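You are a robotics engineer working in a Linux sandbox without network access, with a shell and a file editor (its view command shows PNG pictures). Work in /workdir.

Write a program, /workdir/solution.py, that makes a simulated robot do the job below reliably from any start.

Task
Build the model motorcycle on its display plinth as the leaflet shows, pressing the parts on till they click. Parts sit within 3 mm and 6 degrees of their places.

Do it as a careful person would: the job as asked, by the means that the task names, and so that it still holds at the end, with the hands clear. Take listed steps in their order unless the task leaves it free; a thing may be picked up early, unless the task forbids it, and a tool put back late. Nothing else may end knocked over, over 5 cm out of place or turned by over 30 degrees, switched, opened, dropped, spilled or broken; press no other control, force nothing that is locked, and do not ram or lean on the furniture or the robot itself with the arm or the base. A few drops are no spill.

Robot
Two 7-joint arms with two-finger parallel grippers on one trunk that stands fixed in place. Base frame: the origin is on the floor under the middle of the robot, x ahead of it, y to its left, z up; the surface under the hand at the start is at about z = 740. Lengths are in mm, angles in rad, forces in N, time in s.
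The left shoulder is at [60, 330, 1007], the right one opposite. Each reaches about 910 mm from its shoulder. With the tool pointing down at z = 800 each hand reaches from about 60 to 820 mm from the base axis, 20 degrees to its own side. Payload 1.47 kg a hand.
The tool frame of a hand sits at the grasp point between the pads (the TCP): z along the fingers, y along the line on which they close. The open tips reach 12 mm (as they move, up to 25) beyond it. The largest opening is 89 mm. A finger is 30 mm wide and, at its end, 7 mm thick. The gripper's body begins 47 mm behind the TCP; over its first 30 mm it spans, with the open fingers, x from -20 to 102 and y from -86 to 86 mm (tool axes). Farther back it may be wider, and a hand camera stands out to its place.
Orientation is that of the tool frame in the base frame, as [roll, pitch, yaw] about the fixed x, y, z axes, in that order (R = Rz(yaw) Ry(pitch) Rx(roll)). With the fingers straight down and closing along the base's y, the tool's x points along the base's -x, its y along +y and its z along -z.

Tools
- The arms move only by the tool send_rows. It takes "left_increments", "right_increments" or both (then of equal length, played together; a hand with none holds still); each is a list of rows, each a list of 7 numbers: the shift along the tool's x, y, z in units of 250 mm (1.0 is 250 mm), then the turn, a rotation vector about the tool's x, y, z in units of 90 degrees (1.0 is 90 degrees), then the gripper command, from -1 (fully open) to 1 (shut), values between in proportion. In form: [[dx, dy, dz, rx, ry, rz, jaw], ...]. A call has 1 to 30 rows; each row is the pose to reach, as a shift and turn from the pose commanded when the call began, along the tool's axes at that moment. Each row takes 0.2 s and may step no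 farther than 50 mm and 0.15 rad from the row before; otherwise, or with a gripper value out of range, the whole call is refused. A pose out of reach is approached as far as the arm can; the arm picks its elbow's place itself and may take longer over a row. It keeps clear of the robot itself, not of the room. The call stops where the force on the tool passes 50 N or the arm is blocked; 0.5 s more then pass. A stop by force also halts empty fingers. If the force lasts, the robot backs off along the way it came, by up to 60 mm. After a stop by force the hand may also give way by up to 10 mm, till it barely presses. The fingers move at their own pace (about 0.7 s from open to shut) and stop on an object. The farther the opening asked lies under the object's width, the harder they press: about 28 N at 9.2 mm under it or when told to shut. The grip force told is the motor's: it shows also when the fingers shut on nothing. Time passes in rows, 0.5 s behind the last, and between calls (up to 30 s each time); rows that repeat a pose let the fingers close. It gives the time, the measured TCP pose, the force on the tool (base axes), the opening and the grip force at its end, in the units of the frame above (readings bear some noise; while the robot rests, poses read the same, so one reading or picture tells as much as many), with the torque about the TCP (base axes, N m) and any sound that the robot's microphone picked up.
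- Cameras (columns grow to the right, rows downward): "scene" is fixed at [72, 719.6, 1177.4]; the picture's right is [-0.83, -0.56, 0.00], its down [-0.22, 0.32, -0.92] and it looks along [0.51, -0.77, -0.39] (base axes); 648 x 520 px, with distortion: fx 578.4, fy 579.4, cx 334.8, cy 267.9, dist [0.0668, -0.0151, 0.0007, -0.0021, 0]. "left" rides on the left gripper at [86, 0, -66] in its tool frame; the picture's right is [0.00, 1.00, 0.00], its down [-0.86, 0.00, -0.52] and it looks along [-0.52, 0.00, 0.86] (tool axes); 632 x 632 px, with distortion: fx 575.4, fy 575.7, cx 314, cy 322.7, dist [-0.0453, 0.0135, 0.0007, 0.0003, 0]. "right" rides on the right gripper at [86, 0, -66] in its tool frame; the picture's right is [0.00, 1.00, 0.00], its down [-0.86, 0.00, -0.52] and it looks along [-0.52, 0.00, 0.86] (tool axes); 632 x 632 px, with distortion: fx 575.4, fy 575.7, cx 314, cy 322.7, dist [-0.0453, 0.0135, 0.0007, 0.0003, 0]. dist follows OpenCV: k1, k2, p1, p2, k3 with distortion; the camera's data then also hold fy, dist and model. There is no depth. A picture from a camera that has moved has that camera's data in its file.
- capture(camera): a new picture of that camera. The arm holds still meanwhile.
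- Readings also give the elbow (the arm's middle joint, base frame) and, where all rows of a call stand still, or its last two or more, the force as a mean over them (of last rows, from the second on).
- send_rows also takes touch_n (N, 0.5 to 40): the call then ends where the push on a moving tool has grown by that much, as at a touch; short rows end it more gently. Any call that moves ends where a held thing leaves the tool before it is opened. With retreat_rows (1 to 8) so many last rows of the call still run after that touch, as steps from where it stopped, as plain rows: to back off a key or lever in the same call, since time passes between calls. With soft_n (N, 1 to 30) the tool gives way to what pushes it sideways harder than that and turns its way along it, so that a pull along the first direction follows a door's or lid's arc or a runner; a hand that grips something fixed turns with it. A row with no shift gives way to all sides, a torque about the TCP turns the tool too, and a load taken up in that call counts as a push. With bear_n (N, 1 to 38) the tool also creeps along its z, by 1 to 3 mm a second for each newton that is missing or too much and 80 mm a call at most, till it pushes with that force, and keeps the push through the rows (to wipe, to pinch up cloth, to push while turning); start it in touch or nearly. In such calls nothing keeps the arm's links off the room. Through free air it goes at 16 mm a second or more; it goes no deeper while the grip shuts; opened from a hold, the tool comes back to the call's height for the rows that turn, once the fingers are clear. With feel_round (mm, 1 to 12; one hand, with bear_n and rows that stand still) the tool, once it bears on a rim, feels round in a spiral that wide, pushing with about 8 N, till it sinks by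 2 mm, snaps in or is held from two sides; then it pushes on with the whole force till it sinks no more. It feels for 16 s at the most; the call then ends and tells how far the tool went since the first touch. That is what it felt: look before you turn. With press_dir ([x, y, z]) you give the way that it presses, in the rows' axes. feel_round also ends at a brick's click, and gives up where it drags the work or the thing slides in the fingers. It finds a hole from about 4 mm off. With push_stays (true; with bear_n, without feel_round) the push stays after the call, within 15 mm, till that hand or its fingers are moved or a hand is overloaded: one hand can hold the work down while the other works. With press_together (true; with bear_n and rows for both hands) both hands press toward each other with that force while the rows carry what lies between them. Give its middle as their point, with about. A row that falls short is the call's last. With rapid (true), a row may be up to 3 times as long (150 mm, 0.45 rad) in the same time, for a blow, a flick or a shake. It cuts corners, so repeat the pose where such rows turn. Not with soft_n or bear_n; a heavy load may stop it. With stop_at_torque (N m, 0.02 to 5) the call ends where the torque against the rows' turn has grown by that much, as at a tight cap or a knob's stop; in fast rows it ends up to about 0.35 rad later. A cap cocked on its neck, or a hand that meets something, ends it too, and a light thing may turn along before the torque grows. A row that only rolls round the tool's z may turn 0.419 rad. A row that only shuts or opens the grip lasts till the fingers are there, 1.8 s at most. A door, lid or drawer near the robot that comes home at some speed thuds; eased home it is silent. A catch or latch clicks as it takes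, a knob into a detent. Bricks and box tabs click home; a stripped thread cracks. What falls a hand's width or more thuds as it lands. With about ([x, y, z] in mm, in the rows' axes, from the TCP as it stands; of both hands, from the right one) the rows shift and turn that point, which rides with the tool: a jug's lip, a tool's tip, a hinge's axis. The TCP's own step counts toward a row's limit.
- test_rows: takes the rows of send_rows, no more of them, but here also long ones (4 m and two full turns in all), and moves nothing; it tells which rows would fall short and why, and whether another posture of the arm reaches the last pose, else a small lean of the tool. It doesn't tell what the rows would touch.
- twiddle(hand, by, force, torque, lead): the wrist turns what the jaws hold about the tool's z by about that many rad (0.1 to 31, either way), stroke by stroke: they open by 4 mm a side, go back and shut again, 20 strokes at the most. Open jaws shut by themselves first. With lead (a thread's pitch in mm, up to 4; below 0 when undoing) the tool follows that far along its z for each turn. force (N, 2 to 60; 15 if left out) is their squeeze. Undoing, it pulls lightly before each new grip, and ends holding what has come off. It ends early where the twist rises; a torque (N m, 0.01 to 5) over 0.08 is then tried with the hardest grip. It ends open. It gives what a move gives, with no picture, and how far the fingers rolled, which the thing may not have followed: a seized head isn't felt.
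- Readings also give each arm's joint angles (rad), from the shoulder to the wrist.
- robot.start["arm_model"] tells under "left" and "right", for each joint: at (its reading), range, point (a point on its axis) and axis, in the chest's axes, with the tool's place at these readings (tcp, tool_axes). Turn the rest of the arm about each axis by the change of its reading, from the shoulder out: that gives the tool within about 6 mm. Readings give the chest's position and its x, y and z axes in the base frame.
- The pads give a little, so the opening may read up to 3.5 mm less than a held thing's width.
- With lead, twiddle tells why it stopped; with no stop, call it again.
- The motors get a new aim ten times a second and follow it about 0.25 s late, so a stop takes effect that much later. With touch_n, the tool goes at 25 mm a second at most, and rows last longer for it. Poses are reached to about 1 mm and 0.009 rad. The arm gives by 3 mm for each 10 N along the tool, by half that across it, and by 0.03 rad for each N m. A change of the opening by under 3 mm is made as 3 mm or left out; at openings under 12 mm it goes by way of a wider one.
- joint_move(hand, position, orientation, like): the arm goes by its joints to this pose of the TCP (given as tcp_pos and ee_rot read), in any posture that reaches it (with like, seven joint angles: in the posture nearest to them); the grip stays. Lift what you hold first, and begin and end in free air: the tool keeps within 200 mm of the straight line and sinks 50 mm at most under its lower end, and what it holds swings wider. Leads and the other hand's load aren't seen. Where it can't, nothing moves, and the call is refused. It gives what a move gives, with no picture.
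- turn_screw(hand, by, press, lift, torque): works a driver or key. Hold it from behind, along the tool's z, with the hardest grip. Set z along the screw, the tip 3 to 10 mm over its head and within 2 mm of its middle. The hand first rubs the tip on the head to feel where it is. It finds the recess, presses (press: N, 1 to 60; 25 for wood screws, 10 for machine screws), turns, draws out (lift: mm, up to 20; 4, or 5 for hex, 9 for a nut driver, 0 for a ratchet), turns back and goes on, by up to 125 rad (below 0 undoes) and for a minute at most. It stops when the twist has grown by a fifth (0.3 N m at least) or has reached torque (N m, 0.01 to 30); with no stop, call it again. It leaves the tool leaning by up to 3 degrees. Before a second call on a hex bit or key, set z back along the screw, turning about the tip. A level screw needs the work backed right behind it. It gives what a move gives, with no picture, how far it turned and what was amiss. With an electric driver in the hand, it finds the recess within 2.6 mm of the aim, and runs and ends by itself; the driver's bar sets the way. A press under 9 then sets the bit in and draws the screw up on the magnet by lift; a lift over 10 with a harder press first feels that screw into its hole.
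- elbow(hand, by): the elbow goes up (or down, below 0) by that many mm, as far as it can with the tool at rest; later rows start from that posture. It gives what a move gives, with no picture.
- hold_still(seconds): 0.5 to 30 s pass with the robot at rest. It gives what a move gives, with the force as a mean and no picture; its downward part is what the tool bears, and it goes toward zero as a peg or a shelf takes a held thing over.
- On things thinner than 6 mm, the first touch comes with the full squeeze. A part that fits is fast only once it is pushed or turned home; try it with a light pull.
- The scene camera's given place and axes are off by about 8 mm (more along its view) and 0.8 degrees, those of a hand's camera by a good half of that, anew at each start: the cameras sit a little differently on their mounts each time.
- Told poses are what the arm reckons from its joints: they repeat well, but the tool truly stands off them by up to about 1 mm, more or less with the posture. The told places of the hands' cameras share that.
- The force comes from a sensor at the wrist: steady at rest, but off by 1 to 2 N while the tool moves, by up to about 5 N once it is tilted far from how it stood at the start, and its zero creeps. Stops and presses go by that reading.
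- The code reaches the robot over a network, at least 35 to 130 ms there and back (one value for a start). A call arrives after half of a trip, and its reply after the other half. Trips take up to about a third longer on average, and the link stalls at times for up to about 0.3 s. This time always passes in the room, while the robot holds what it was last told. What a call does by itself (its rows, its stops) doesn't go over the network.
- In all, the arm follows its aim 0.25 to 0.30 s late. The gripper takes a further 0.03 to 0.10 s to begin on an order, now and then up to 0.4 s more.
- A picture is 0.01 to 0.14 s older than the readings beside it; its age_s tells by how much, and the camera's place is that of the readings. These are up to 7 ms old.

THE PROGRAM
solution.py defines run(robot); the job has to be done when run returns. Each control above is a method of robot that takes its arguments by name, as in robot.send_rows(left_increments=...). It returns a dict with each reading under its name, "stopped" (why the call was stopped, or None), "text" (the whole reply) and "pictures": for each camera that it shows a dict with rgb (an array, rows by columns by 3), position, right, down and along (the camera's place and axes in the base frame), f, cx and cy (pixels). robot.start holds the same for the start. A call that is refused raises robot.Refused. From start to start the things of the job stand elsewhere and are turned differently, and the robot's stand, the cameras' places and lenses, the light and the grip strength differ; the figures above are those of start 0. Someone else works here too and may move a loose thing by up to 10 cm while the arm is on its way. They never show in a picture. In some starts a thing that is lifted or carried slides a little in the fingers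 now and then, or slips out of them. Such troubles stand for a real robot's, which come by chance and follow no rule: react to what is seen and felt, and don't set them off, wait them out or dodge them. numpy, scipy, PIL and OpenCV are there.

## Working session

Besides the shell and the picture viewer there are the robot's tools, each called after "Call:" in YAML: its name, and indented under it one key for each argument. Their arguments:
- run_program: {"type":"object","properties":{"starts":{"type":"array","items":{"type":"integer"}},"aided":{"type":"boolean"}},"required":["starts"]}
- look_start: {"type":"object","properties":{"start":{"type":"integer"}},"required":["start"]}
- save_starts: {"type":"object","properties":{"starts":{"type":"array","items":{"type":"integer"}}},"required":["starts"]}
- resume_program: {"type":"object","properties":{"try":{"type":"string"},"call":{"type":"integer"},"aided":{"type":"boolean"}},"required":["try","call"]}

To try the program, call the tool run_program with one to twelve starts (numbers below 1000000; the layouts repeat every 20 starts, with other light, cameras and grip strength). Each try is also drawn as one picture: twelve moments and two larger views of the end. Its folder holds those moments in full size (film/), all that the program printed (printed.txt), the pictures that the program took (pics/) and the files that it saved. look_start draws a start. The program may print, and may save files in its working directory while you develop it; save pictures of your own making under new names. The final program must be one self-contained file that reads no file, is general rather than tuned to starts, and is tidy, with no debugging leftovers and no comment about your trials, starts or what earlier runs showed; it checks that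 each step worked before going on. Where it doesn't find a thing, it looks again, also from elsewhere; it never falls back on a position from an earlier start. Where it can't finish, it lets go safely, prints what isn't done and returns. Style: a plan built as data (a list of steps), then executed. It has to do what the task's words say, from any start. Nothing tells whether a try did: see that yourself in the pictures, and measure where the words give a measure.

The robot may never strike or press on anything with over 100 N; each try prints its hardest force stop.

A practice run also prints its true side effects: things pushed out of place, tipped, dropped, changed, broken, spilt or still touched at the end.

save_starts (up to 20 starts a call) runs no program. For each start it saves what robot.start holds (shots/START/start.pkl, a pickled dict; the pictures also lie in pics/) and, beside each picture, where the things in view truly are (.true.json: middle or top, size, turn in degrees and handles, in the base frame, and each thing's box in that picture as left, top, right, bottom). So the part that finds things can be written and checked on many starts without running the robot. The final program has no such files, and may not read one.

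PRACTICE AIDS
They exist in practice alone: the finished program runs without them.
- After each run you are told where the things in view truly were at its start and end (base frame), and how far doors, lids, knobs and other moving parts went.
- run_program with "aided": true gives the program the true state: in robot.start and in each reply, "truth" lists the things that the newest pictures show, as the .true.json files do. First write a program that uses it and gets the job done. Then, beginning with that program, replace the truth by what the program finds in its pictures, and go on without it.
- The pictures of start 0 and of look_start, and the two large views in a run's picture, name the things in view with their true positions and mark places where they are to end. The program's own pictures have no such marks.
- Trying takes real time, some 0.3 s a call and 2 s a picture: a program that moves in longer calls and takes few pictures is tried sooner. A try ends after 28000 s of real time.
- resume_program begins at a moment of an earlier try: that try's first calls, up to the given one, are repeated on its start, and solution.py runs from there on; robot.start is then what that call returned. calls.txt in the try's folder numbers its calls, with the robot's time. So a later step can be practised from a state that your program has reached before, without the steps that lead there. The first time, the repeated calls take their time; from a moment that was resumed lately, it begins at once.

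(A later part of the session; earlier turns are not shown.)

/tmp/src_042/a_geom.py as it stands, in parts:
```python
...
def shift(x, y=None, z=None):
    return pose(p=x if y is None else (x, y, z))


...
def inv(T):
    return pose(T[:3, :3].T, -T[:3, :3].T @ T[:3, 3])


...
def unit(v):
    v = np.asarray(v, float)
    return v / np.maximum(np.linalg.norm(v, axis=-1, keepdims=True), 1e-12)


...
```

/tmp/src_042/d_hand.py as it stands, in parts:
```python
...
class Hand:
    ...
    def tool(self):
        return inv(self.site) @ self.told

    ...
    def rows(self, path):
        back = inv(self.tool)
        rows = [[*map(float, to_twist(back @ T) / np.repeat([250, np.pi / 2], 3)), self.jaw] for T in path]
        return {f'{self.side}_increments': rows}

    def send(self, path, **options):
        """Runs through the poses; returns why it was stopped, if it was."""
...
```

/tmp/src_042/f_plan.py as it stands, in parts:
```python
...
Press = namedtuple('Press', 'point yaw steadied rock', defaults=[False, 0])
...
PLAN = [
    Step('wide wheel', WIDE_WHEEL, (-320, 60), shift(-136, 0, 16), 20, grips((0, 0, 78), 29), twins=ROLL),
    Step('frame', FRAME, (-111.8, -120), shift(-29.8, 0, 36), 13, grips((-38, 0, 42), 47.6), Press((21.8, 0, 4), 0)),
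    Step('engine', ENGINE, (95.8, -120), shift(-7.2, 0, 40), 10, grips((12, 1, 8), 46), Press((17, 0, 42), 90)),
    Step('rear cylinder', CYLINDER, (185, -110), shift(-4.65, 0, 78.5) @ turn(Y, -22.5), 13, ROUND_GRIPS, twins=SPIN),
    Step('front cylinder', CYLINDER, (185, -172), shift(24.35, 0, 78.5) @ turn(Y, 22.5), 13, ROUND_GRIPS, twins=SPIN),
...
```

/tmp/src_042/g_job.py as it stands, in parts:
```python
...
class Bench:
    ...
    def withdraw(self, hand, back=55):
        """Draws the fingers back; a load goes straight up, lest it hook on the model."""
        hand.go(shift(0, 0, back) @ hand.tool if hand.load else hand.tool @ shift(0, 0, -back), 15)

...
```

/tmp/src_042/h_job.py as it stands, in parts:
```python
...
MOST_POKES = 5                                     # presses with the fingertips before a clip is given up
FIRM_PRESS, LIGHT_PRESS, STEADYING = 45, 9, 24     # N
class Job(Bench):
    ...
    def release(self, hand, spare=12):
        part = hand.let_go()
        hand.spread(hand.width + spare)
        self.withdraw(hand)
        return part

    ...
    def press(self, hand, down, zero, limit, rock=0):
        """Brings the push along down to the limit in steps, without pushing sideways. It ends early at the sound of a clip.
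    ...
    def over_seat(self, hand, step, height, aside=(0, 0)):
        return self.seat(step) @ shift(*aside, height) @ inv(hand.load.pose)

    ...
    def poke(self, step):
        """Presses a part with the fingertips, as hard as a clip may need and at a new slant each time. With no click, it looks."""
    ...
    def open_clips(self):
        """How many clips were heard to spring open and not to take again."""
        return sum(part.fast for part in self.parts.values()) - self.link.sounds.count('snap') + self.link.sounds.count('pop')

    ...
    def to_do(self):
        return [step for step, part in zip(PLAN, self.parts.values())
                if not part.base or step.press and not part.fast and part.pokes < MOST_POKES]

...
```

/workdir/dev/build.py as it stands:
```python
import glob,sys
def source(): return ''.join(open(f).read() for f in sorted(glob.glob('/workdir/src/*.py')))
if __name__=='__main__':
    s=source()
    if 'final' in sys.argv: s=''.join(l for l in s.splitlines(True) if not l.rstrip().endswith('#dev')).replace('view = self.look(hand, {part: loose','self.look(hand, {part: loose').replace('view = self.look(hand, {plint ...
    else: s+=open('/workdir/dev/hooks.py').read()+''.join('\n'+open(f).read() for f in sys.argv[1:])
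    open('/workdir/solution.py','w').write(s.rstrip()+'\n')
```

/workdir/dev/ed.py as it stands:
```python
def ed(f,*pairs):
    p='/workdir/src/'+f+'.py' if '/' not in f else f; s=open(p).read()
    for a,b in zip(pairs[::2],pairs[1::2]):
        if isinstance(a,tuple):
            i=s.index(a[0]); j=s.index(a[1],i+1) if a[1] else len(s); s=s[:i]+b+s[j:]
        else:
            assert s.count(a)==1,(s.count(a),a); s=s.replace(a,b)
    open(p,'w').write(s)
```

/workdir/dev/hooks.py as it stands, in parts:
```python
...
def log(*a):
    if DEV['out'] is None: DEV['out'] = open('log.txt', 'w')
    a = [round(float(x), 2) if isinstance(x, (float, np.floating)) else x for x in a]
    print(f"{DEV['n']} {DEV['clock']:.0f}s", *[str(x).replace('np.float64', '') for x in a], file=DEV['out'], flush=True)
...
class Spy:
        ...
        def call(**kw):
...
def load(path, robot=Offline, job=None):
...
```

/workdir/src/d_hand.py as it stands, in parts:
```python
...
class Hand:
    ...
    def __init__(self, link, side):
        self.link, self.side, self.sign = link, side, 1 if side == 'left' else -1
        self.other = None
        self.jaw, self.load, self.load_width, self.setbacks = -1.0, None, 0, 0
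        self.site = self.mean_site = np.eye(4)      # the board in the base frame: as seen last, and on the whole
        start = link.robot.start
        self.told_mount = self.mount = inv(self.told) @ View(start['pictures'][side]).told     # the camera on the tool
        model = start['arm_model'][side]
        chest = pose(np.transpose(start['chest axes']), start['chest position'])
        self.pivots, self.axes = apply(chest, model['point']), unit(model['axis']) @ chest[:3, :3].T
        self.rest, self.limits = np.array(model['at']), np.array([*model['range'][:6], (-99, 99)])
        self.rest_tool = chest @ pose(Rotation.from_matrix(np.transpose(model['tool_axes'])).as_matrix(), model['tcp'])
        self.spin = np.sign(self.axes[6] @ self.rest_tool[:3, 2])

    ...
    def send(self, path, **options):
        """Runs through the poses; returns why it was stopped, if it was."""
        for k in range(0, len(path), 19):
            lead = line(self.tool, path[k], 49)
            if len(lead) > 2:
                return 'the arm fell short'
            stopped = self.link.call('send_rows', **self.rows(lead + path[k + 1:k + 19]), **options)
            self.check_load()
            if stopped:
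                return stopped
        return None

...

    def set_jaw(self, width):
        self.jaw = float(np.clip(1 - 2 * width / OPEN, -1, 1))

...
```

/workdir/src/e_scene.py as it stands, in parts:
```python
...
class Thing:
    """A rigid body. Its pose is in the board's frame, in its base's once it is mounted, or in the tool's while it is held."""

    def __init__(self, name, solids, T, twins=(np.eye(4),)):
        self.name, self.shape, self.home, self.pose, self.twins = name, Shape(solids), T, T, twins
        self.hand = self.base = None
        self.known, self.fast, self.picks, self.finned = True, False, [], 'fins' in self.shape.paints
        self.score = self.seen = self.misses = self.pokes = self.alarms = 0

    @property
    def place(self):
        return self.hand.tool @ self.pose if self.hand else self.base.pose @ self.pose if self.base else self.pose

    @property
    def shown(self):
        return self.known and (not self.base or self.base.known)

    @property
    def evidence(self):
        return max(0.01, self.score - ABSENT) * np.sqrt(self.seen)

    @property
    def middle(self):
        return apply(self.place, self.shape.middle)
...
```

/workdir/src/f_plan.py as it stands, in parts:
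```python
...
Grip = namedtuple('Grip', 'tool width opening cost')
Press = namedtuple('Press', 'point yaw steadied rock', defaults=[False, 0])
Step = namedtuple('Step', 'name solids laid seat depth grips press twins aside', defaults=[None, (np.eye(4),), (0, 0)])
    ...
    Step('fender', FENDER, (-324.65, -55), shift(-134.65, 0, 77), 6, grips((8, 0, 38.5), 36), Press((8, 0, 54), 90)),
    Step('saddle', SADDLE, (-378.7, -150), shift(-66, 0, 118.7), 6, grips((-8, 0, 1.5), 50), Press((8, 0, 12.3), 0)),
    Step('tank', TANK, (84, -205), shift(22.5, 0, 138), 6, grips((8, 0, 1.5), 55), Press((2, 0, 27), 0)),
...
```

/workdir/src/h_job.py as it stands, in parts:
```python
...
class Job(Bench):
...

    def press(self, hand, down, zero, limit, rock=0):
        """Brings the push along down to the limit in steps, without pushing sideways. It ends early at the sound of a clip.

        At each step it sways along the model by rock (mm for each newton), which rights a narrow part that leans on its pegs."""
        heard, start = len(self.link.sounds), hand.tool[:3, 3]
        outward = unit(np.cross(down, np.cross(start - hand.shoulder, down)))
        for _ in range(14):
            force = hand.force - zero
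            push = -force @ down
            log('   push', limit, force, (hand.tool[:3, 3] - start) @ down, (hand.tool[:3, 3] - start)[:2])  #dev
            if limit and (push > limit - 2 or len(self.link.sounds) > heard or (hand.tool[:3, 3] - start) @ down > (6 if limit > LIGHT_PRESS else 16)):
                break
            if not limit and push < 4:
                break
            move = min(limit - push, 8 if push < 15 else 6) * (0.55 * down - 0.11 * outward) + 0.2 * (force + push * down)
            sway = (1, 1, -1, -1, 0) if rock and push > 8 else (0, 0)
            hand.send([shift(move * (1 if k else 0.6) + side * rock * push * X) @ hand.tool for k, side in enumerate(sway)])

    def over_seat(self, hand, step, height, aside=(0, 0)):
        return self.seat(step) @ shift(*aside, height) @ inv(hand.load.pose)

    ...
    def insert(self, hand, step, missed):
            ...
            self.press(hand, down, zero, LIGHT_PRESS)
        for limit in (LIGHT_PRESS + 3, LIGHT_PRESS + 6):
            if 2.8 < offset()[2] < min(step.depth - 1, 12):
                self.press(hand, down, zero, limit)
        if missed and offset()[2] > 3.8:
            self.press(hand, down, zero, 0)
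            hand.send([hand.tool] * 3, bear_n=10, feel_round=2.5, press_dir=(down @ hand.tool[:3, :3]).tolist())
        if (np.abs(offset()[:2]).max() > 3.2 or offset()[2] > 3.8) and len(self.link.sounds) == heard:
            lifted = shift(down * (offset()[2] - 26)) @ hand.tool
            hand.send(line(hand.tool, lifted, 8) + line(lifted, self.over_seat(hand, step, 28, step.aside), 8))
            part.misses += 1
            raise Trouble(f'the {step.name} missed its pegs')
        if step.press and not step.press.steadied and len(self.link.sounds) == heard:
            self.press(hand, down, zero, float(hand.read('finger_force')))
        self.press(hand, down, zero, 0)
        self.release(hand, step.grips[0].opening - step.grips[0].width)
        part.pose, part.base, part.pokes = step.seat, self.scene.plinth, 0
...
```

```bash
cd /workdir && for f in runs/0{24,25,26,27,28,29,30,31,32,33,34,41,42}_start*/log.txt; do [ -f $f ] && awk -v f=$f '/#####/{s=$4" "$5} /heard.*pop/{print f, s; print "      " p2; print "      " p; print "      " $0} {if($0 !~ /saved/){p2=p;p=$0}}' $f; done 2>/dev/null | cut -c1-150; grep -n "^SADDLE" -A3 src/b_models.py; cat dev/clips.py
```

```text
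runs/024_start52/log.txt lamp 0
      604 761s    push 45 [ 0.8  -0.94 26.4 ] 2.5
      605 762s    push 45 [-0.57 -0.53 30.9 ] 2.7
      606 764s    call send_rows {} {'heard': 'pop'}
runs/041_start106/log.txt saddle 0
      371 437s    call send_rows {} {'heard': 'snap'}
      371 437s    push 45 [-2.17 -2.34 28.21] 1.5 [-0.41 -0.4 ]
      372 438s    call send_rows {} {'heard': 'pop'}
runs/042_start130/log.txt saddle 0
      271 328s    call send_rows {} {'heard': 'snap'}
      271 328s    push 45 [ 0.41 -1.74 31.2 ] 1.9 [ 0.29 -0.71]
      272 329s    call send_rows {} {'heard': 'pop'}
runs/042_start131/log.txt saddle 0
      314 370s    call send_rows {} {'heard': 'snap'}
      314 370s    push 45 [-2.08 -0.12 31.6 ] 2.0 [-0.21 -0.29]
      315 372s    call send_rows {} {'heard': 'pop'}
runs/042_start131/log.txt saddle 0
      325 381s    call send_rows {} {'heard': 'snap'}
      325 381s    push 45 [-5.39 -0.77 28.3 ] 0.55 [ 0.49 -0.41]
      326 383s    call send_rows {} {'heard': 'pop'}
84:SADDLE = rounded('leather', [(-28.4, 5), (-27.55, 13.8), (-22.9, 21.5), (-17.4, 24.7), (-9, 25.05), (-1, 24.2), (7, 20.6),
85-                             (22.6, 11), (26.45, 6.9), (27.8, 2)],
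86-                 [(0, 1, 1, 0), (7, 1, 1, 0), (10, 0.95, 0.95, 0), (12.3, 0.8, 0.8, 0)]) + hole(2, 0, 0, 2.2) + hole(20, 0, 0, 2.2)
87-TANK = (rounded('blue', [(-40.9, 5), (-39.2, 8.4), (-33.5, 13.6), (-26, 17.7), (-17, 21.9), (-6, 26), (6, 26.9), (17.5, 27),
import glob,re,sys
for d in sorted(sum([glob.glob(f'/workdir/runs/{r}_start*') for r in sys.argv[1:]],[])):
    try: L=open(d+'/log.txt',errors='ignore').read().splitlines()
    except: continue
    out=[];name='';last=0;mode='h'
    for i,l in enumerate(L):
        if '#####' in l: name=l.split('##### ')[1].rsplit(' ',1)[0]
        m=re.search(r'push (\S+) \[(.*)\] (\S+)',l)
        if m: last=float(m[2].split()[2]); mode='P' if m[1]=='45' else 'h'
        if re.search(r' touch \[',l): last=0; mode='P'
        if "'snap" in l or "'pop" in l: out.append(f"{name[:5]} {mode}{last:.0f}"+('POP' if 'pop' in l else ''))
        if 'not clicked' in l: out.append(f'{name[:5]} NO{last:.0f}')
    print(d[14:].ljust(12),' | '.join(out))
```

```bash
cd /workdir/dev && python clips.py 042; python clips.py 041; sed -n 312,328p ../runs/042_start131/calls.txt | cut -c1-260
```

```text
042_start120 frame P24 | engin P26 | exhau h20 | backb h11 | fende P26 | saddl P16 | tank h23 | fork P19 | lamp P10 | handl P18 | pilli h2
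042_start121 frame h14 | engin h24 | exhau h17 | backb h19 | fende h20 | saddl P22 | tank P27 | fork P22 | lamp P13 | handl P18 | pilli h2
042_start122 frame h24 | engin h23 | exhau h20 | backb h14 | fende P23 | saddl P24 | tank h23 | fork P20 | lamp P19 | handl P16 | pilli h2
042_start123 frame P25 | engin h20 | exhau h20 | backb h20 | fende h19 | saddl P26 | tank h13 | fork P24 | lamp P11 | handl P31 | pilli h2
042_start124 frame P25 | engin h18 | exhau h14 | backb h11 | fende h20 | saddl P17 | tank P24 | fork P20 | lamp P21 | handl P25 | pilli h2
042_start125 frame P26 | engin h23 | exhau P25 | backb h13 | fende P26 | saddl P17 | tank P24 | fork P16 | lamp P10 | handl P25 | pilli h2
042_start126 frame P23 | engin h22 | exhau h21 | backb h8 | fende h22 | saddl P20 | tank h15 | fork P17 | lamp P10 | handl P29 | pilli h3
042_start127 frame h21 | engin h18 | exhau h24 | backb h18 | fende h20 | saddl P12 | tank h18 | fork P20 | lamp P19 | handl P20 | pilli h2
042_start128 frame h25 | engin h26 | exhau h14 | backb h17 | fende P26 | saddl P24 | tank h18 | fork P26 | lamp P20 | handl P26 | pilli h2
042_start129 frame h14 | engin h13 | exhau h24 | backb h21 | fende h24 | saddl h13 | tank h19 | fork P21 | lamp P21 | handl P25 | pilli h1
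042_start130 frame h12 | engin h19 | exhau h15 | backb h12 | fende h23 | saddl P29 | saddl P31POP | saddl P28 | tank h18 | fork P16 | lamp P22 | handl P34 | pilli h3POP
042_start131 frame h17 | engin P27 | exhau P24 | backb h12 | fende h21 | saddl P26 | saddl P32POP | saddl P23 | saddl P28POP | tank h20 | fork P21 | lamp P10 | handl P25 | pilli h1POP
041_start100 frame h20 | engin h21 | exhau P24 | backb h22 | fende h26 | saddl P23 | tank P28 | fork P26 | lamp P9 | handl P27 | pilli h3
041_start102 frame h13 | engin P30 | exhau h21 | backb h22 | fende h18 | saddl P24 | tank P21 | fork P14 | lamp P18 | handl P11 | pilli h3
041_start103 frame h14 | engin h21 | exhau P24 | backb h12 | fende h24 | saddl h12 | tank h19 | fork P28 | lamp P19 | handl P23 | pilli h3
041_start105 frame h13 | engin h19 | exhau h19 | backb h20 | fende h17 | saddl h12 | tank h20 | fork P24 | lamp P10 | handl P21 | pilli h2
041_start106 frame P27 | engin h25 | exhau h19 | backb h11 | fende h20 | saddl P23 | saddl P28POP | saddl P25 | tank h19 | fork P26 | lamp P16 | handl P23 | pilli h3POP
041_start107 frame P20 | engin P28 | exhau h20 | backb h11 | fende h22 | saddl h13 | tank h23 | fork P24 | lamp P15 | handl P32 | pilli h3
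041_start108 frame h24 | engin P26 | exhau h15 | backb h22 | fende h24 | saddl h13 | tank h20 | fork P26 | lamp P14 | handl P25 | pilli h2
041_start110 frame h12 | engin h14 | exhau h17 | backb h14 | fende h19 | saddl P26 | tank h24 | fork P24 | lamp P20 | handl P11 | pilli h3
041_start112 frame h17 | engin h23 | exhau h19 | backb h12 | fende h19 | saddl P24 | tank h22 | fork P22 | lamp P11 | handl P26 | pilli h2
041_start114 frame h19 | engin h21 | exhau h16 | backb h21 | fende h20 | saddl h13 | tank P25 | fork P20 | lamp P22 | handl P23 | pilli h2
041_start118 frame h20 | engin h19 | exhau h14 | backb h11 | fende h20 | saddl P25 | tank h20 | fork P20 | lamp P16 | handl P20 | pilli h2
041_start119 frame h20 | engin h24 | exhau h20 | backb h12 | fende h21 | saddl P24 | tank P25 | fork P25 | lamp P16 | handl P16 | pilli h3
312 368.1 s send_rows
313 369.1 s send_rows
314 370.0 s send_rows
315 371.6 s send_rows
316 372.6 s send_rows
317 372.7 s test_rows
318 373.6 s send_rows
319 374.5 s send_rows
320 375.7 s send_rows
321 377.3 s send_rows
322 378.2 s send_rows
323 379.2 s send_rows
324 380.2 s send_rows
325 381.1 s send_rows
326 382.7 s send_rows
327 383.7 s send_rows
328 383.8 s test_rows
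```

```bash
cd /workdir/dev && cat > e1.py <<'E'
from ed import ed
ed('h_job',"""        self.press(hand, unit((0, 0.1, -0.1)[part.pokes % 3] * X - Z), zero, FIRM_PRESS, step.press.rock)
        self.withdraw(hand, 70)
""","""        down = unit((0, 0.1, -0.1)[part.pokes % 3] * X - Z)
        self.press(hand, down, zero, FIRM_PRESS, step.press.rock)
        self.press(hand, down, zero, 0)
        self.withdraw(hand, 70)
""",
"""            if self.parts[step.name].fast and self.open_clips() > 0:
                with suppress(Trouble):
                    self.poke(step)
""","""            for _ in range(3):
                heard = len(self.link.sounds)
                if self.parts[step.name].fast and self.open_clips() > 0:
                    with suppress(Trouble):
                        self.poke(step)
                if 'pop' not in self.link.sounds[heard:]:
                    break
""")
E
python e1.py; cat > x3.py <<'E'
def run(robot):
    import glob
    job,_=load(glob.glob('/workdir/runs/042_start131/s*_v_saddle_after.pkl')[0],robot)
    step=next(s for s in PLAN if s.name=='saddle'); part=job.parts['saddle']; part.pose=step.seat
    for k in range(4):
        job.poke(step); log(job.link.sounds)
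E
python build.py x3.py
```

```text
(no output)
```

Call:
resume_program:
  try: "042_start131"
  call: 303

```text
start 131: the program ran to its end; ended at 417 s after 59 calls; force stops 0; side effects: none; picture: runs/043_start131/film.png
truly, at the start (base frame, mm): wide wheel middle [537.0, 342.0, 799.0], turned -89.0 degrees; narrow wheel middle [547.0, -298.0, 799.0], turned -89.0 degrees; finned cylinder middle [375.0, -166.0, 765.0], turned -89.0 degrees; finned cylinder middle [313.0, -167.0, 765.0], turned -89.0 degrees; pillion pad middle [327.0, 299.0, 752.0], turned -89.0 degrees; leather pannier middle [263.0, 392.0, 764.0], turned -89.0 degrees; leather pannier middle [264.0, 297.0, 764.0], turned -89.0 degrees; main frame middle [357.0, 131.0, 796.0], turned -89.0 degrees; engine block middle [365.0, -76.0, 771.0], turned -89.0 degrees; twin exhaust middle [274.0, 109.0, 778.0], turned -89.0 degrees; frame backbone middle [403.0, -318.0, 785.0], turned -89.0 degrees; rear fender middle [422.0, 344.0, 776.0], turned -89.0 degrees; painted tank middle [278.0, -66.0, 760.0], turned -89.0 degrees; rider saddle middle [326.0, 398.0, 752.0], turned -89.0 degrees; front fork middle [475.0, -329.0, 807.0], turned -89.0 degrees; round headlamp middle [301.0, -252.0, 771.0], turned -89.0 degrees
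truly, at the end (base frame, mm): wide wheel middle [480.0, 156.0, 815.0], turned -89.0 degrees; narrow wheel middle [547.0, -298.0, 799.0], turned -89.0 degrees; finned cylinder middle [482.0, 33.0, 844.0], turned -90.0 degrees; finned cylinder middle [483.0, -12.0, 844.0], turned -92.0 degrees; pillion pad middle [328.0, 298.0, 752.0], turned -89.0 degrees; leather pannier middle [263.0, 392.0, 764.0], turned -89.0 degrees; leather pannier middle [265.0, 297.0, 764.0], turned -89.0 degrees; main frame middle [479.0, 50.0, 833.0], turned -89.0 degrees; engine block middle [483.0, 28.0, 813.0], turned -89.0 degrees; twin exhaust middle [452.0, 62.0, 820.0], turned -90.0 degrees; frame backbone middle [483.0, 10.0, 887.0], turned -89.0 degrees; rear fender middle [480.0, 154.0, 854.0], turned -89.0 degrees; painted tank middle [279.0, -67.0, 760.0], turned -89.0 degrees; rider saddle middle [481.0, 86.0, 873.0], turned -90.0 degrees; front fork middle [475.0, -329.0, 807.0], turned -89.0 degrees; round headlamp middle [302.0, -252.0, 771.0], turned -89.0 degrees
```

```bash
cd /workdir && cut -c1-140 runs/043_start131/log.txt | head -80; grep -a "##### frame" -A30 runs/042_start131/log.txt | grep -av saved | cut -c1-140 | sed -n 8,40p
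```

```text
309 365s touch [-0.28 -0.3  -1.44 -0.05  0.05  0.01]
309 365s    push 45 [ 0.3  -0.11  1.1 ] 0.0 [0. 0.]
310 366s    push 45 [-0.99  0.1   8.  ] 0.5 [-0.  -0.3]
311 367s    push 45 [-2.4  -0.49 15.2 ] 0.9 [ 0.2 -0. ]
312 368s    push 45 [-3.1  -0.59 20.7 ] 1.1 [ 0.2 -0.1]
313 369s    push 45 [-2.7 -1.2 25.8] 1.4 [0.  0.1]
314 370s    call send_rows {} {'heard': 'snap'}
314 370s    push 45 [-2.89 -0.91 31.2 ] 2.1 [ 0.19 -0.5 ]
314 370s    push 0 [-2.89 -0.91 31.2 ] 0.0 [0. 0.]
315 371s    call send_rows {} {'heard': 'pop'}
315 371s    push 0 [0.  0.3 0.7] -0.5 [-3.41 -0.45]
316 372s    call send_rows {} {'heard': 'snap'}
316 372s ['snap', 'snap', 'snap', 'snap', 'snap', 'snap', 'pop', 'snap']
322 378s touch [-0.28 -0.1  -0.64 -0.05  0.05  0.06]
322 378s    push 45 [-0.3 -0.2  0.5] 0.0 [0. 0.]
323 379s    push 45 [-1.51 -0.89  8.  ] 0.3 [-0.  0.]
324 380s    push 45 [-2.7  -0.58 15.4 ] 0.51 [ 0.1 -0.2]
325 381s    push 45 [-5.09 -0.36 22.8 ] 0.84 [ 0.4 -0.1]
326 382s    push 45 [-6.02 -2.56 29.  ] 0.95 [ 0.5  -0.01]
327 383s    push 45 [-4.79 -0.38 33.3 ] 1.05 [ 0.5  -0.21]
328 384s    push 45 [-7.01 -2.06 39.6 ] 1.06 [ 0.6  -0.11]
329 385s    push 45 [-6.07 -0.08 44.3 ] 1.16 [ 0.69 -0.31]
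329 385s    push 0 [-6.07 -0.08 44.3 ] 0.0 [0. 0.]
330 386s    push 0 [2.   0.17 2.4 ] -1.11 [-3.12 -1.16]
331 387s ['snap', 'snap', 'snap', 'snap', 'snap', 'snap', 'pop', 'snap']
337 392s touch [-0.28 -0.3  -0.54  0.25  0.05  0.06]
337 392s    push 45 [ 0.4  -0.31  0.3 ] 0.0 [0. 0.]
338 394s    push 45 [-0.6 -0.3  7.5] 0.3 [-0.  -0.1]
339 394s    push 45 [-1.5 -0.5 15. ] 0.49 [ 0.1 -0.2]
340 395s    push 45 [-0.89 -0.02 23.6 ] 0.5 [-0.  -0.3]
341 396s    push 45 [ 0.11 -0.35 28.3 ] 0.72 [-0.2 -0.2]
342 397s    push 45 [ 0.3  -1.16 33.5 ] 0.82 [-0.2 -0.2]
343 398s    push 45 [ 0.83  0.53 37.8 ] 0.83 [-0.31 -0.39]
344 399s    call send_rows {} {'heard': 'pop'}
344 399s    push 45 [ 0.53  0.03 42.7 ] 1.49 [-1.01 -0.28]
344 399s    push 0 [ 0.53  0.03 42.7 ] 0.0 [0. 0.]
345 400s    push 0 [3.32 1.14 4.5 ] -1.48 [-1.1   0.01]
346 401s    push 0 [ 1.8  -0.03  2.5 ] -1.34 [-1.59  0.42]
347 403s ['snap', 'snap', 'snap', 'snap', 'snap', 'snap', 'pop', 'snap', 'pop']
353 408s touch [-0.28 -0.1  -1.34  0.07 -0.06  0.12]
353 408s    push 45 [-0.4  -0.29  0.2 ] 0.0 [0. 0.]
354 409s    push 45 [-1.9  -0.08  7.3 ] 0.8 [-0.9   0.01]
355 410s    push 45 [-2.78  0.62 13.2 ] 1.3 [-1.1  -0.18]
356 411s    push 45 [-2.89 -0.49 20.9 ] 1.8 [-0.6  -0.09]
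357 412s    push 45 [-3.09 -0.1  25.8 ] 2.0 [-0.3  -0.09]
358 413s    push 45 [-3.6 -1.5 33.5] 2.1 [-0.3   0.01]
359 414s    push 45 [-2.88 -0.02 38.  ] 2.2 [-0.3  -0.19]
360 415s    push 45 [-2.48 -0.63 43.1 ] 2.3 [-0.4  -0.19]
360 415s    push 0 [-2.48 -0.63 43.1 ] 0.0 [0. 0.]
361 416s    push 0 [1.91 0.87 3.4 ] -1.6 [-2.51 -0.87]
362 417s ['snap', 'snap', 'snap', 'snap', 'snap', 'snap', 'pop', 'snap', 'pop']
84 106s grasped 47.5 47.6 27.7 [ 0.23  0.34 -0.17  0.15 -0.24  0.26]
86 107s inhand [-0.03  0.18 -0.9  -0.06  0.17 -0.36] 0.85 plinth [0.02 0.35 0.07] 0.87
89 110s inhand [ 0.04 -0.    0.   -0.04 -0.07  0.02] 0.82 plinth [0.07 0.18 0.02] 0.88
89 110s at [-0.84  1.14 91.93 -0.17  0.04  0.15]
91 112s inhand [ 0.11 -0.02 -0.07  0.03 -0.16 -0.02] 0.79 plinth [0.11 0.06 0.01] 0.84
91 112s at [-0.72 -0.37 16.8   0.09  0.06  0.23]
92 113s height [ 1.01 -0.17 15.3  -0.2  -0.4  -0.29] [0. 0. 0.]
93 114s height [ 0.66  0.26 11.75 -0.09 -0.17 -0.29] [-0.7   0.11 -0.1 ]
93 114s    push 9 [-0.7   0.11 -0.1 ] 0.0 [0. 0.]
94 115s    push 9 [0.12 1.6  0.4 ] 3.9 [-0.41 -0.5 ]
95 116s    push 9 [0.55 3.3  1.79] 8.5 [-0.92 -1.01]
96 117s    push 9 [0.62 1.51 5.5 ] 10.4 [-1.01 -0.51]
97 118s    push 9 [0.01 0.52 7.9 ] 10.7 [-1.01 -0.32]
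97 118s height [ 0.09  0.09  1.32 -0.09 -0.57 -0.06] [0.01 0.52 7.9 ]
97 118s height [ 0.09  0.09  1.32 -0.09 -0.57 -0.06] [0.01 0.52 7.9 ]
97 118s height [ 0.09  0.09  1.32 -0.09 -0.57 -0.06] [0.01 0.52 7.9 ]
97 118s height [ 0.09  0.09  1.32 -0.09 -0.57 -0.06] [0.01 0.52 7.9 ]
97 118s    push 28.3 [0.01 0.52 7.9 ] 0.0 [0. 0.]
98 119s    push 28.3 [-0.92 -1.64 16.6 ] 0.1 [0.  0.1]
99 120s    call send_rows {} {'heard': 'snap'}
99 120s    push 28.3 [ 0.1  -0.44 21.1 ] 0.6 [0.81 0.49]
99 120s    push 0 [ 0.1  -0.44 21.1 ] 0.0 [0. 0.]
100 121s    push 0 [ 1.46  3.78 -0.11] -0.2 [ 0.09 -0.4 ]
103 124s after [-0.28  0.22 -0.47  0.08  0.17 -0.23] 0.74 plinth [ 0.09 -0.06  0.02]
103 124s ##### engine 0
106 127s laid left cost 20.0 [-0.19 -0.11 -0.03 -0.03 -0.05  0.03] 0.64
109 132s grasped 46.1 46 27.6 [ 0.44  0.83 -0.24 -0.15  0.34  0.09]
111 133s slid? 7.61 1.01 0.62 [ 0.38  0.75 -0.82  0.19  0.08  0.31]
```

```bash
cd /workdir && grep -n "^PLINTH" -A5 src/b_models.py; grep -n "^FRAME" -A10 src/b_models.py; ls runs/043_start131 | head -20; head -c 600 shots/1/pics/*left.true.json; grep -ah " steady" runs/042_start1*/log.txt | cut -c1-60 | paste - - - 
```

```text
22:PLINTH = (slab('walnut', -204.5, 204.5, 51.4, 0, 16, 1.5) + box('brass', -34, 34, -48, -39.1, 16, 16.4)
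23-          + slab('black', -62, -33, 32, 16, 36) + slab('black', 16, 46, 32, 16, 36)
24-          + peg('chrome', (-40, 0, 36), 3, 13.6) + peg('chrome', (24, 0, 36), 3, 13.6)
25-          + chock('black', -136, 16, 15.4) + chock('black', 136, 16, 12.4))
26-STANDS = [
27-    moved(chock('stand', 0, 0, 15.4), shift(-320, 60, 0)),
39:FRAME = (slab('black', -40.2, 75.8, 21, 0, 4) + hole(-10.2, 0, 4, 3.1) + hole(53.8, 0, 4, 3.1)
40-         + box('black', -38.2, 15.8, -42, -20.9, 0, 4, 2.5)
41-         + peg('black', (-30.2, -28.8, 4), 2, 6) + peg('black', (7.8, -28.8, 4), 2, 6)
42-         + slab('black', -52.2, -27.2, 23.5, 66, 70, 2.5) + lathe('black', (-33.2, 0, 70), Z, [(0, 5), (2, 5)])
43-         + peg('black', (-33.2, 0, 72), 2, 5.8)
44-         + slab('black', 101.9, 113.7, 7, 87, 94, 1.5) + peg('black', (107.8, 0, 94), 2, 6)
45-         + pair(box('black', 41.8, 77.8, 20.9, 36, 0.7, 4, 4.5) + peg('black', (-47.2, 9, 70), 2, 6)
46-                + tube('black', 2.3, (-37.2, 21.5, 3), (-37.2, 21.5, 66.5))
47-                + tube('black', 2.3, (-50.05, 21.5, 67.25), (-97.75, 21.5, 40.2))
48-                + tube('black', 2.3, (-36.7, 21.5, 2.3), (-97.1, 21.5, 33))
49-                + box('black', -113.7, -98.7, 19.3, 22.8, 36.3, 41) + box('black', -113.7, -109.3, 19.3, 22.8, 26.3, 37)
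calls.txt
film
film.png
log.txt
pics
printed.txt
solution.py
{"time_s": 0.0, "things": [{"name": "wide wheel", "centre": [598.0, 208.0, 799.0], "size": [106.0, 48.0, 106.0], "yaw": -86.0, "tilt": 0, "foot_top_z": [746.0, 852.0], "box": [460, 378, 610, 489]}, {"name": "narrow wheel", "centre": [643.0, -430.0, 799.0], "size": [106.0, 44.0, 106.0], "yaw": -86.0, "tilt": 0, "foot_top_z": [746.0, 852.0]}, {"name": "finned cylinder", "centre": [464.0, -307.0, 765.0], "size": [27.0, 27.0, 39.0], "yaw": -86.0, "tilt": 0, "foot_top_z": [746.0, 785.0]}, {"name": "finned cylinder", "centre": [402.0, -311.0, 765.0], "size": [27.0, 27.0, 39.0], "yaw": -86.0, "tilt":554 613s steady [-1.51  2.35 24.01]	598 672s steady [-1.76  2.78 24.21]	640 728s steady [-2.64  2.98 24.21]
365 423s steady [-2.13 -2.9  24.49]	408 480s steady [-1.32 -4.26 24.79]	446 532s steady [-3.39 -5.12 25.09]
459 547s steady [-3.11 -4.04 24.92]	502 605s steady [-3.14 -3.54 24.62]	542 660s steady [-3.04 -3.53 24.92]
505 617s steady [-1.34 -2.95 24.5 ]	545 673s steady [-1.45 -2.65 23.8 ]	586 727s steady [-1.38 -1.85 23.8 ]
384 447s steady [-3.45 -6.67 25.81]	427 508s steady [-2.41 -4.26 24.81]	470 569s steady [-2.08 -3.99 24.71]
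412 493s steady [-2.97 -6.25 25.68]	454 548s steady [-4.26 -5.93 25.78]	495 600s steady [-3.57 -6.34 25.98]
410 490s steady [-2.42 -6.1  25.39]	452 548s steady [-3.51 -5.28 25.09]	490 599s steady [-2.7  -4.79 25.29]
394 465s steady [-2.58 -6.75 26.6 ]	434 518s steady [-5.36 -5.04 26.5 ]	484 584s steady [-3.17 -5.2  25.4 ]
415 510s steady [-3.05 -5.64 25.61]	460 571s steady [-3.04 -6.55 25.31]	501 627s steady [-3.05 -5.64 25.31]
331 394s steady [-2.8  -5.17 24.58]	371 449s steady [-4.3  -5.28 25.88]	414 504s steady [-3.   -4.68 25.49]
365 442s steady [-2.08 -5.45 25.27]	407 501s steady [-2.08 -5.55 25.67]	450 558s steady [-2.75 -4.14 24.18]
452 530s steady [-6.93 -3.24 25.3 ]	492 581s steady [-7.43 -3.03 25.2 ]	534 633s steady [-10.6   -8.09  26.09]
```

```bash
cd /workdir && grep -aho "'heard': '[^']*'" runs/*/log.txt | sort | uniq -c; cd dev; cat > e1.py <<'E'
from ed import ed
ed('h_job',("    def press(self","    def over_seat("),'''    def press(self, hand, down, zero, limit, rock=0):
        """Brings the push along down to the limit in steps, without pushing sideways. It ends early at the sound of a clip.

        At each step it sways along the model by rock (mm for each newton), which rights a narrow part that leans on its pegs."""
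        heard, start = len(self.link.sounds), hand.tool[:3, 3]
        outward = unit(np.cross(down, np.cross(start - hand.shoulder, down)))
        for _ in range(14):
            force = hand.force - zero
            push, sunk = -force @ down, (hand.tool[:3, 3] - start) @ down
            log('   push', limit, force, sunk, (hand.tool[:3, 3] - start)[:2], hand.flex)  #dev
            if push > limit - 2 or len(self.link.sounds) > heard or sunk > (6 if limit > LIGHT_PRESS else 16):
                break
            move = min(limit - push, 8 if push < 15 else 6) * (0.55 * down - 0.11 * outward) + 0.2 * (force + push * down)
            sway = (1, 1, -1, -1, 0) if rock and push > 8 else (0, 0)
            hand.send([shift(move * (1 if k else 0.6) + side * rock * push * X) @ hand.tool for k, side in enumerate(sway)])

''',
"""            self.press(hand, down, zero, 0)
            hand.send([hand.tool] * 3""","""            hand.ease_off()
            hand.send([hand.tool] * 3""",
"""            lifted = shift(down""","""            hand.ease_off()
            lifted = shift(down""",
"""        self.press(hand, down, zero, 0)
        self.release(""","""        hand.ease_off()
        log('   eased', hand.force - zero, hand.flex)  #dev
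        self.release(""",
"""        down = unit((0, 0.1, -0.1)[part.pokes % 3] * X - Z)
        self.press(hand, down, zero, FIRM_PRESS, step.press.rock)
        self.press(hand, down, zero, 0)
""","""        self.press(hand, unit((step.press.slant + (0, 0.1, -0.1)[part.pokes % 3]) * X - Z), zero, FIRM_PRESS, step.press.rock)
        before = hand.tool  #dev
        hand.ease_off()
        log('   eased', hand.force - zero, hand.flex, (hand.tool - before)[:3, 3])  #dev
""")
ed('f_plan',"'point yaw steadied rock', defaults=[False, 0])","'point yaw steadied rock slant', defaults=[False, 0, 0])",
"Press((8, 0, 12.3), 0))","Press((9, 0, 12.3), 0, slant=0.1))")
ed('d_hand',"""        self.told_mount = self.mount""","""        self.aim = self.told                        # the pose that the motors are told to hold
        self.told_mount = self.mount""",
"""    @property
    def width(self):""","""    @property
    def flex(self):
        \"\"\"How far the arm gives under its push.\"\"\"
        return (self.told - self.aim)[:3, 3] @ self.site[:3, :3]

    @property
    def width(self):""",
"""            stopped = self.link.call('send_rows', **self.rows(lead + path[k + 1:k + 19]), **options)
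""","""            stretch = lead + path[k + 1:k + 19]
            aim = self.aim @ inv(self.tool) @ stretch[-1]
            stopped = self.link.call('send_rows', **self.rows(stretch), **options)
            self.aim = self.told if stopped or options else aim
""",
"""    def set_jaw(self""","""    def ease_off(self):
        \"\"\"Takes a push off the way it came, so that the tool doesn't drag at the work.\"\"\"
        self.send([shift(share * self.flex) @ self.tool for share in (0.3, 0.65, 1)])

    def set_jaw(self""")
E
python e1.py; grep -n "\.aim\|def aim" ../src/*.py; grep -n "aim" hooks.py
```

```text
      7 'heard': 'pop'
    536 'heard': 'snap'
      3 'heard': 'thud'
../src/d_hand.py:64:        self.aim = self.told                        # the pose that the motors are told to hold
../src/d_hand.py:87:        return (self.told - self.aim)[:3, 3] @ self.site[:3, :3]
../src/d_hand.py:167:            aim = self.aim @ inv(self.tool) @ stretch[-1]
../src/d_hand.py:169:            self.aim = self.told if stopped or options else aim
../src/g_job.py:76:    def aim(self, hand, point, distance, yaw, lean):
../src/g_job.py:84:        goals = [self.aim(hand, point + nearer * inward, 300, yaw + by, lean) for nearer in range(0, 200, 40) for by in (0, 30, -30)]
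../src/g_job.py:105:            goals = [self.aim(hand, point, distance + farther, yaw + by, lean) for farther in range(0, 200, 20)]
```

```bash
cd /workdir/dev; cp /tmp/src_042/d_hand.py ../src/d_hand.py; cat > e1.py <<'E'
from ed import ed
ed('d_hand',"""        self.site = self.mean_site = np.eye(4) ""","""        self.flex = np.zeros(3)                     # how far the arm gives under its present push
        self.site = self.mean_site = np.eye(4) """,
"""        for k in range(0, len(path), 19):
""","""        self.flex = np.zeros(3)
        for k in range(0, len(path), 19):
""",
"""    def set_jaw(self""","""    def push(self, path):
        \"\"\"Runs through the poses against something firm.\"\"\"
        flex = self.flex
        if not self.send(path):
            self.flex = flex + (self.tool - path[-1])[:3, 3]

    def ease_off(self):
        \"\"\"Takes a push off the way it came, so that the tool doesn't drag at the work.\"\"\"
        if self.flex.any():
            self.send([shift(share * self.flex) @ self.tool for share in (0.3, 0.65, 1)])

    def set_jaw(self""")
ed('h_job',"hand.send([shift(move *","hand.push([shift(move *")
E
python e1.py; python build.py x3.py
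```

```text
(no output)
```

Call:
resume_program:
  try: "042_start131"
  call: 303

```text
start 131: the program ran to its end; ended at 414 s after 54 calls; force stops 0; side effects: none; picture: runs/044_start131/film.png
truly, at the start (base frame, mm): wide wheel middle [537.0, 342.0, 799.0], turned -89.0 degrees; narrow wheel middle [547.0, -298.0, 799.0], turned -89.0 degrees; finned cylinder middle [375.0, -166.0, 765.0], turned -89.0 degrees; finned cylinder middle [313.0, -167.0, 765.0], turned -89.0 degrees; pillion pad middle [327.0, 299.0, 752.0], turned -89.0 degrees; leather pannier middle [263.0, 392.0, 764.0], turned -89.0 degrees; leather pannier middle [264.0, 297.0, 764.0], turned -89.0 degrees; main frame middle [357.0, 131.0, 796.0], turned -89.0 degrees; engine block middle [365.0, -76.0, 771.0], turned -89.0 degrees; twin exhaust middle [274.0, 109.0, 778.0], turned -89.0 degrees; frame backbone middle [403.0, -318.0, 785.0], turned -89.0 degrees; rear fender middle [422.0, 344.0, 776.0], turned -89.0 degrees; painted tank middle [278.0, -66.0, 760.0], turned -89.0 degrees; rider saddle middle [326.0, 398.0, 752.0], turned -89.0 degrees; front fork middle [475.0, -329.0, 807.0], turned -89.0 degrees; round headlamp middle [301.0, -252.0, 771.0], turned -89.0 degrees
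truly, at the end (base frame, mm): wide wheel middle [480.0, 156.0, 815.0], turned -89.0 degrees; narrow wheel middle [547.0, -298.0, 799.0], turned -89.0 degrees; finned cylinder middle [482.0, 32.0, 843.0], turned -89.0 degrees; finned cylinder middle [483.0, -12.0, 843.0], turned -92.0 degrees; pillion pad middle [328.0, 298.0, 752.0], turned -89.0 degrees; leather pannier middle [263.0, 392.0, 764.0], turned -89.0 degrees; leather pannier middle [265.0, 297.0, 764.0], turned -89.0 degrees; main frame middle [479.0, 50.0, 832.0], turned -89.0 degrees; engine block middle [483.0, 28.0, 812.0], turned -89.0 degrees; twin exhaust middle [453.0, 62.0, 818.0], turned -90.0 degrees; frame backbone middle [483.0, 9.0, 886.0], turned -89.0 degrees; rear fender middle [481.0, 154.0, 853.0], turned -89.0 degrees; painted tank middle [279.0, -67.0, 760.0], turned -89.0 degrees; rider saddle middle [482.0, 86.0, 871.0], turned -90.0 degrees; front fork middle [475.0, -330.0, 807.0], turned -89.0 degrees; round headlamp middle [302.0, -252.0, 771.0], turned -89.0 degrees
```

```bash
cd /workdir && cut -c1-140 runs/044_start131/log.txt | head -80
```

```text
309 365s touch [-0.18 -0.38 -1.24 -0.05  0.05  0.12]
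309 365s    push 45 [-0.1  0.   0.9] 0.0 [0. 0.] [0. 0. 0.]
310 366s    push 45 [-1.4  -0.39  8.  ] 0.51 [ 0.1 -0.1] [0.11 0.66 3.92]
311 367s    push 45 [-4.02 -2.37 16.  ] 0.92 [ 0.2 -0. ] [0.33 1.59 7.96]
312 368s    push 45 [-4.29 -0.27 20.6 ] 1.02 [ 0.2 -0.2] [ 0.82  2.43 11.22]
313 369s    call send_rows {} {'heard': 'snap'}
313 369s    push 45 [-6.72 -2.34 27.  ] 2.0 [ 0.09 -0.4 ] [ 1.16  2.86 13.58]
314 370s    eased [-0.51 -0.7   2.7 ] [0. 0. 0.] [-0.1  0.2  0.7]
315 372s    call send_rows {} {'heard': 'pop'}
315 372s ['snap', 'snap', 'snap', 'snap', 'snap', 'snap', 'pop']
321 377s touch [ 0.22 -0.18 -1.24  0.25 -0.18  0.01]
321 377s    push 45 [-0.3 -0.2  0.7] 0.0 [0. 0.] [0. 0. 0.]
322 378s    push 45 [-1.8  -0.39  7.7 ] 0.29 [0.  0.1] [-0.41  0.91  4.11]
323 379s    push 45 [-4.29 -0.26 15.7 ] 0.55 [-0.2 -0.1] [-1.01  1.56  8.21]
324 380s    push 45 [-7.51 -1.53 22.2 ] 0.76 [-0.1 -0.1] [-1.02  2.18 11.36]
325 381s    call send_rows {} {'heard': 'snap'}
325 381s    push 45 [-8.11 -1.73 28.6 ] 1.84 [-0.1  0.3] [-0.75  3.47 13.67]
326 382s    eased [ 0.69 -0.91  2.8 ] [0. 0. 0.] [-0.1  0.   0.4]
327 384s ['snap', 'snap', 'snap', 'snap', 'snap', 'snap', 'pop', 'snap']
333 389s touch [-0.18 -0.58  0.06  0.02 -0.06 -0.28]
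333 389s    push 45 [0.21 0.4  0.5 ] 0.0 [0. 0.] [0. 0. 0.]
334 390s    push 45 [-0.89  0.1   7.3 ] 0.2 [-0.  0.] [0.42 0.67 4.2 ]
335 391s    push 45 [-2.   -0.29 14.8 ] 0.4 [ 0.1 -0.1] [1.16 1.3  8.4 ]
336 392s    push 45 [-3.91 -1.38 24.3 ] 0.5 [ 0.2 -0.1] [ 2.12  2.1  12.7 ]
337 393s    push 45 [-3.01 -1.6  29.5 ] 0.3 [ 0.2 -0.2] [ 3.25  2.84 16.2 ]
338 394s    push 45 [-3.6 -1.3 34.9] 0.4 [ 0.3 -0.2] [ 4.3   3.72 19.4 ]
339 395s    push 45 [-2.56  0.98 39.2 ] 0.4 [ 0.19 -0.4 ] [ 5.26  4.34 22.7 ]
340 396s    push 45 [-4.4  -1.91 47.4 ] 0.5 [ 0.29 -0.4 ] [ 6.21  4.69 25.79]
341 397s    eased [-1.69  0.42  2.2 ] [0. 0. 0.] [0.11 0.4  0.7 ]
342 399s ['snap', 'snap', 'snap', 'snap', 'snap', 'snap', 'pop', 'snap']
348 404s touch [-0.19  0.42 -0.04 -0.05 -0.23 -0.05]
348 404s    push 45 [ 0.21  0.4  -0.2 ] 0.0 [0. 0.] [0. 0. 0.]
349 405s    push 45 [-1.2  -0.29  7.1 ] 0.28 [-0.2  0.2] [-0.23  0.88  4.12]
350 406s    push 45 [-4.92 -2.05 15.5 ] 0.5 [0.  0.2] [0.08 1.7  8.35]
351 407s    push 45 [-4.7  -0.87 22.2 ] 0.49 [-0.1  0.1] [ 0.65  2.58 11.74]
352 408s    push 45 [-4.1  -1.28 27.5 ] 0.5 [-0.  0.] [ 1.24  3.22 15.1 ]
353 409s    push 45 [-7.32 -2.45 33.9 ] 0.61 [ 0.1 -0. ] [ 1.62  4.04 18.35]
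354 410s    push 45 [-6.48 -0.47 38.8 ] 0.72 [ 0.2 -0.1] [ 2.5   5.   21.64]
355 411s    push 45 [-7.88 -0.76 46.3 ] 0.73 [ 0.3 -0.2] [ 3.12  5.53 24.87]
356 412s    eased [-0.2 -0.2  2.3] [0. 0. 0.] [-0.09  0.6   0.7 ]
357 414s ['snap', 'snap', 'snap', 'snap', 'snap', 'snap', 'pop', 'snap']
```

```bash
cd /workdir/dev; cat > e1.py <<'E'
from ed import ed
ed('h_job',"""            for _ in range(3):
                heard = len""","""            for _ in range(MOST_POKES):
                heard = len""",
"""            if 'pop' in self.link.sounds[heard:]:
                self.mend""","""            if 'pop' in self.link.sounds[heard:] or not self.to_do():
                self.mend""")
E
python e1.py; python build.py; cd ..; grep -a "##### exhaust" -A22 runs/042_start122/log.txt | grep -av saved | cut -c1-140 | awk '!s[$0]++'; grep -ah "##### exhaust 0" -A14 runs/042_start1*/log.txt | grep -a -m40 "height.*\[0. 0. 0.\]"; echo;  grep -ah "##### exhaust 0" -A14 runs/041_start1*/log.txt | grep -a -m40 "height.*\[0. 0. 0.\]"
```

```text
178 211s ##### exhaust 0
181 216s laid right cost 0.0 [-0.    0.07  0.03 -0.07  0.01 -0.01] 0.7
184 220s grasped 5.8 5.8 26.8 [-0.02  0.75  0.1  -0.24  0.04  0.13]
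186 221s inhand [-0.92  0.3  -0.6   0.3  -0.35 -0.21] 0.77 plinth [-0.15  0.16  0.02] 0.0
189 224s inhand [ 0.09  0.07 -0.09  0.19 -0.02  0.13] 0.81 plinth [-0.12  0.14  0.01] 0.82
189 224s at [ 0.   -6.99 95.51 -0.35  0.22  0.04]
191 226s inhand [ 0.17  0.02 -0.05  0.08  0.12 -0.4 ] 0.83 plinth [-0.02  0.21  0.02] 0.7
191 226s at [-0.36 -6.87 15.33  0.46  0.16  0.55]
192 228s height [-0.31  0.61  8.29  0.01  0.28  0.03] [0. 0. 0.]
193 229s height [-0.36  0.69  5.28 -0.07 -0.24  0.03] [0.3  0.02 0.4 ]
193 229s    push 9 [0.3  0.02 0.4 ] 0.0 [0. 0.]
194 230s    push 9 [ 0.05 -0.66  6.2 ] 0.2 [ 0.31 -0.18]
195 231s    push 9 [ 1.04 -2.09  9.81] 0.2 [ 0.31 -0.18]
195 231s height [-0.25  0.78  5.13  0.23 -0.02  0.03] [ 1.04 -2.09  9.81]
196 232s TROUBLE the exhaust missed its pegs
196 232s ##### exhaust 1
199 234s slid? 13.01 1.02 0.82 [-0.03  0.21 -0.11  0.46 -0.31 -0.31]
199 234s inhand [-0.09  0.22 -0.07  0.34 -0.18 -0.39] 0.81 plinth [-0.    0.23 -0.  ] 0.84
199 234s at [-0.69 -7.37 97.08 -0.02  0.19  0.31]
201 238s slid? 10.27 1.01 0.83 [ 0.75 -0.14 -0.45 -0.31 -0.27 -0.67]
201 238s inhand [ 0.17 -0.04 -0.04  0.01  0.18 -0.54] 0.84 plinth [ 0.07  0.24 -0.06] 0.7
201 238s at [-0.04 -6.61 15.25  0.25  0.14  0.35]
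202 241s height [-0.23  0.39  8.54  0.09 -0.23  0.35] [0. 0. 0.]
203 242s height [ 0.    0.32  6.22  0.02 -0.27  0.35] [-0.19 -0.21  0.3 ]
203 242s    push 9 [-0.19 -0.21  0.3 ] 0.0 [0. 0.]
204 243s    push 9 [ 0.67 -1.13  6.31] -0.0 [ 0.52 -0.37]
205 244s    push 9 [-0.1  -1.67  7.91] -0.0 [ 0.53 -0.47]
205 244s height [ 0.12  0.34  6.34  0.45  0.2  -0.11] [-0.1  -1.67  7.91]
205 244s    push 0 [-0.1  -1.67  7.91] 0.0 [0. 0.]
206 245s    push 0 [-0.4  -0.02  0.5 ] 1.4 [-0.06 -0.81]
207 262s    call send_rows {'bear_n': 10, 'feel_round': 2.5} {'the right tool went since the first touch': [0.5, 0.7, -0.4]}
207 262s height [-0.32  0.19  1.24  0.19 -0.27 -0.91] [ 4.82 -5.38  9.53]
207 262s    push 27.0 [ 4.82 -5.38  9.53] 0.0 [0. 0.]
208 263s    push 27.0 [ 3.14 -3.85 14.12] 0.1 [0.2  0.01]
209 264s    push 27.0 [ 3.47 -4.4  19.72] 0.2 [0.2  0.01]
341 378s height [ 0.45 -0.45  7.72  0.01  0.04 -0.16] [0. 0. 0.]
173 201s height [ 0.11  0.44  8.32 -0.29  0.    0.1 ] [0. 0. 0.]
192 228s height [-0.31  0.61  8.29  0.01  0.28  0.03] [0. 0. 0.]
317 393s height [ 0.38 -0.11  7.52  0.08 -0.03  0.13] [0. 0. 0.]
188 220s height [ 0.38  0.5   8.06  0.16 -0.22  0.16] [0. 0. 0.]
189 231s height [ 0.34  0.02  7.73 -0.14  0.05  0.08] [0. 0. 0.]
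228 274s height [-0.28  0.28  7.68  0.22  0.17 -0.15] [0. 0. 0.]
198 237s height [ 0.17  0.27  8.89 -0.15  0.04 -0.15] [0. 0. 0.]
193 238s height [-0.92  0.36  8.3  -0.02  0.11 -0.1 ] [0. 0. 0.]
166 199s height [ 0.8   0.08  8.32 -0.09 -0.14 -0.32] [0. 0. 0.]
170 208s height [-0.09 -0.6   7.98 -0.36 -0.23  0.16] [0. 0. 0.]
205 253s height [ 0.07  0.24  8.38 -0.08  0.07  0.22] [0. 0. 0.]

288 324s height [-0.07 -0.06  7.62 -0.04  0.04  0.17] [0. 0. 0.]
166 202s height [-0.12  0.18  8.79 -0.08 -0.18 -0.13] [0. 0. 0.]
168 204s height [-0.44  0.22  7.9  -0.16 -0.25  0.49] [0. 0. 0.]
271 325s height [-0.46 -0.49  7.3  -0.26 -0.14  0.2 ] [0. 0. 0.]
218 288s height [ 0.45 -0.34  8.39 -0.29  0.01  0.42] [0. 0. 0.]
209 250s height [ 0.39 -0.29  8.56 -0.28  0.14 -0.1 ] [0. 0. 0.]
168 200s height [-0.65 -0.21  7.24 -0.05  0.04 -0.01] [0. 0. 0.]
220 289s height [ 0.18  0.02  7.98 -0.1  -0.41 -0.02] [0. 0. 0.]
186 234s height [ 0.06  0.45  7.98 -0.07 -0.12  0.36] [0. 0. 0.]
201 249s height [-0.21  0.38  7.42  0.05  0.05 -0.03] [0. 0. 0.]
208 246s height [ 0.03 -0.58  8.21 -0.12  0.1   0.26] [0. 0. 0.]
```

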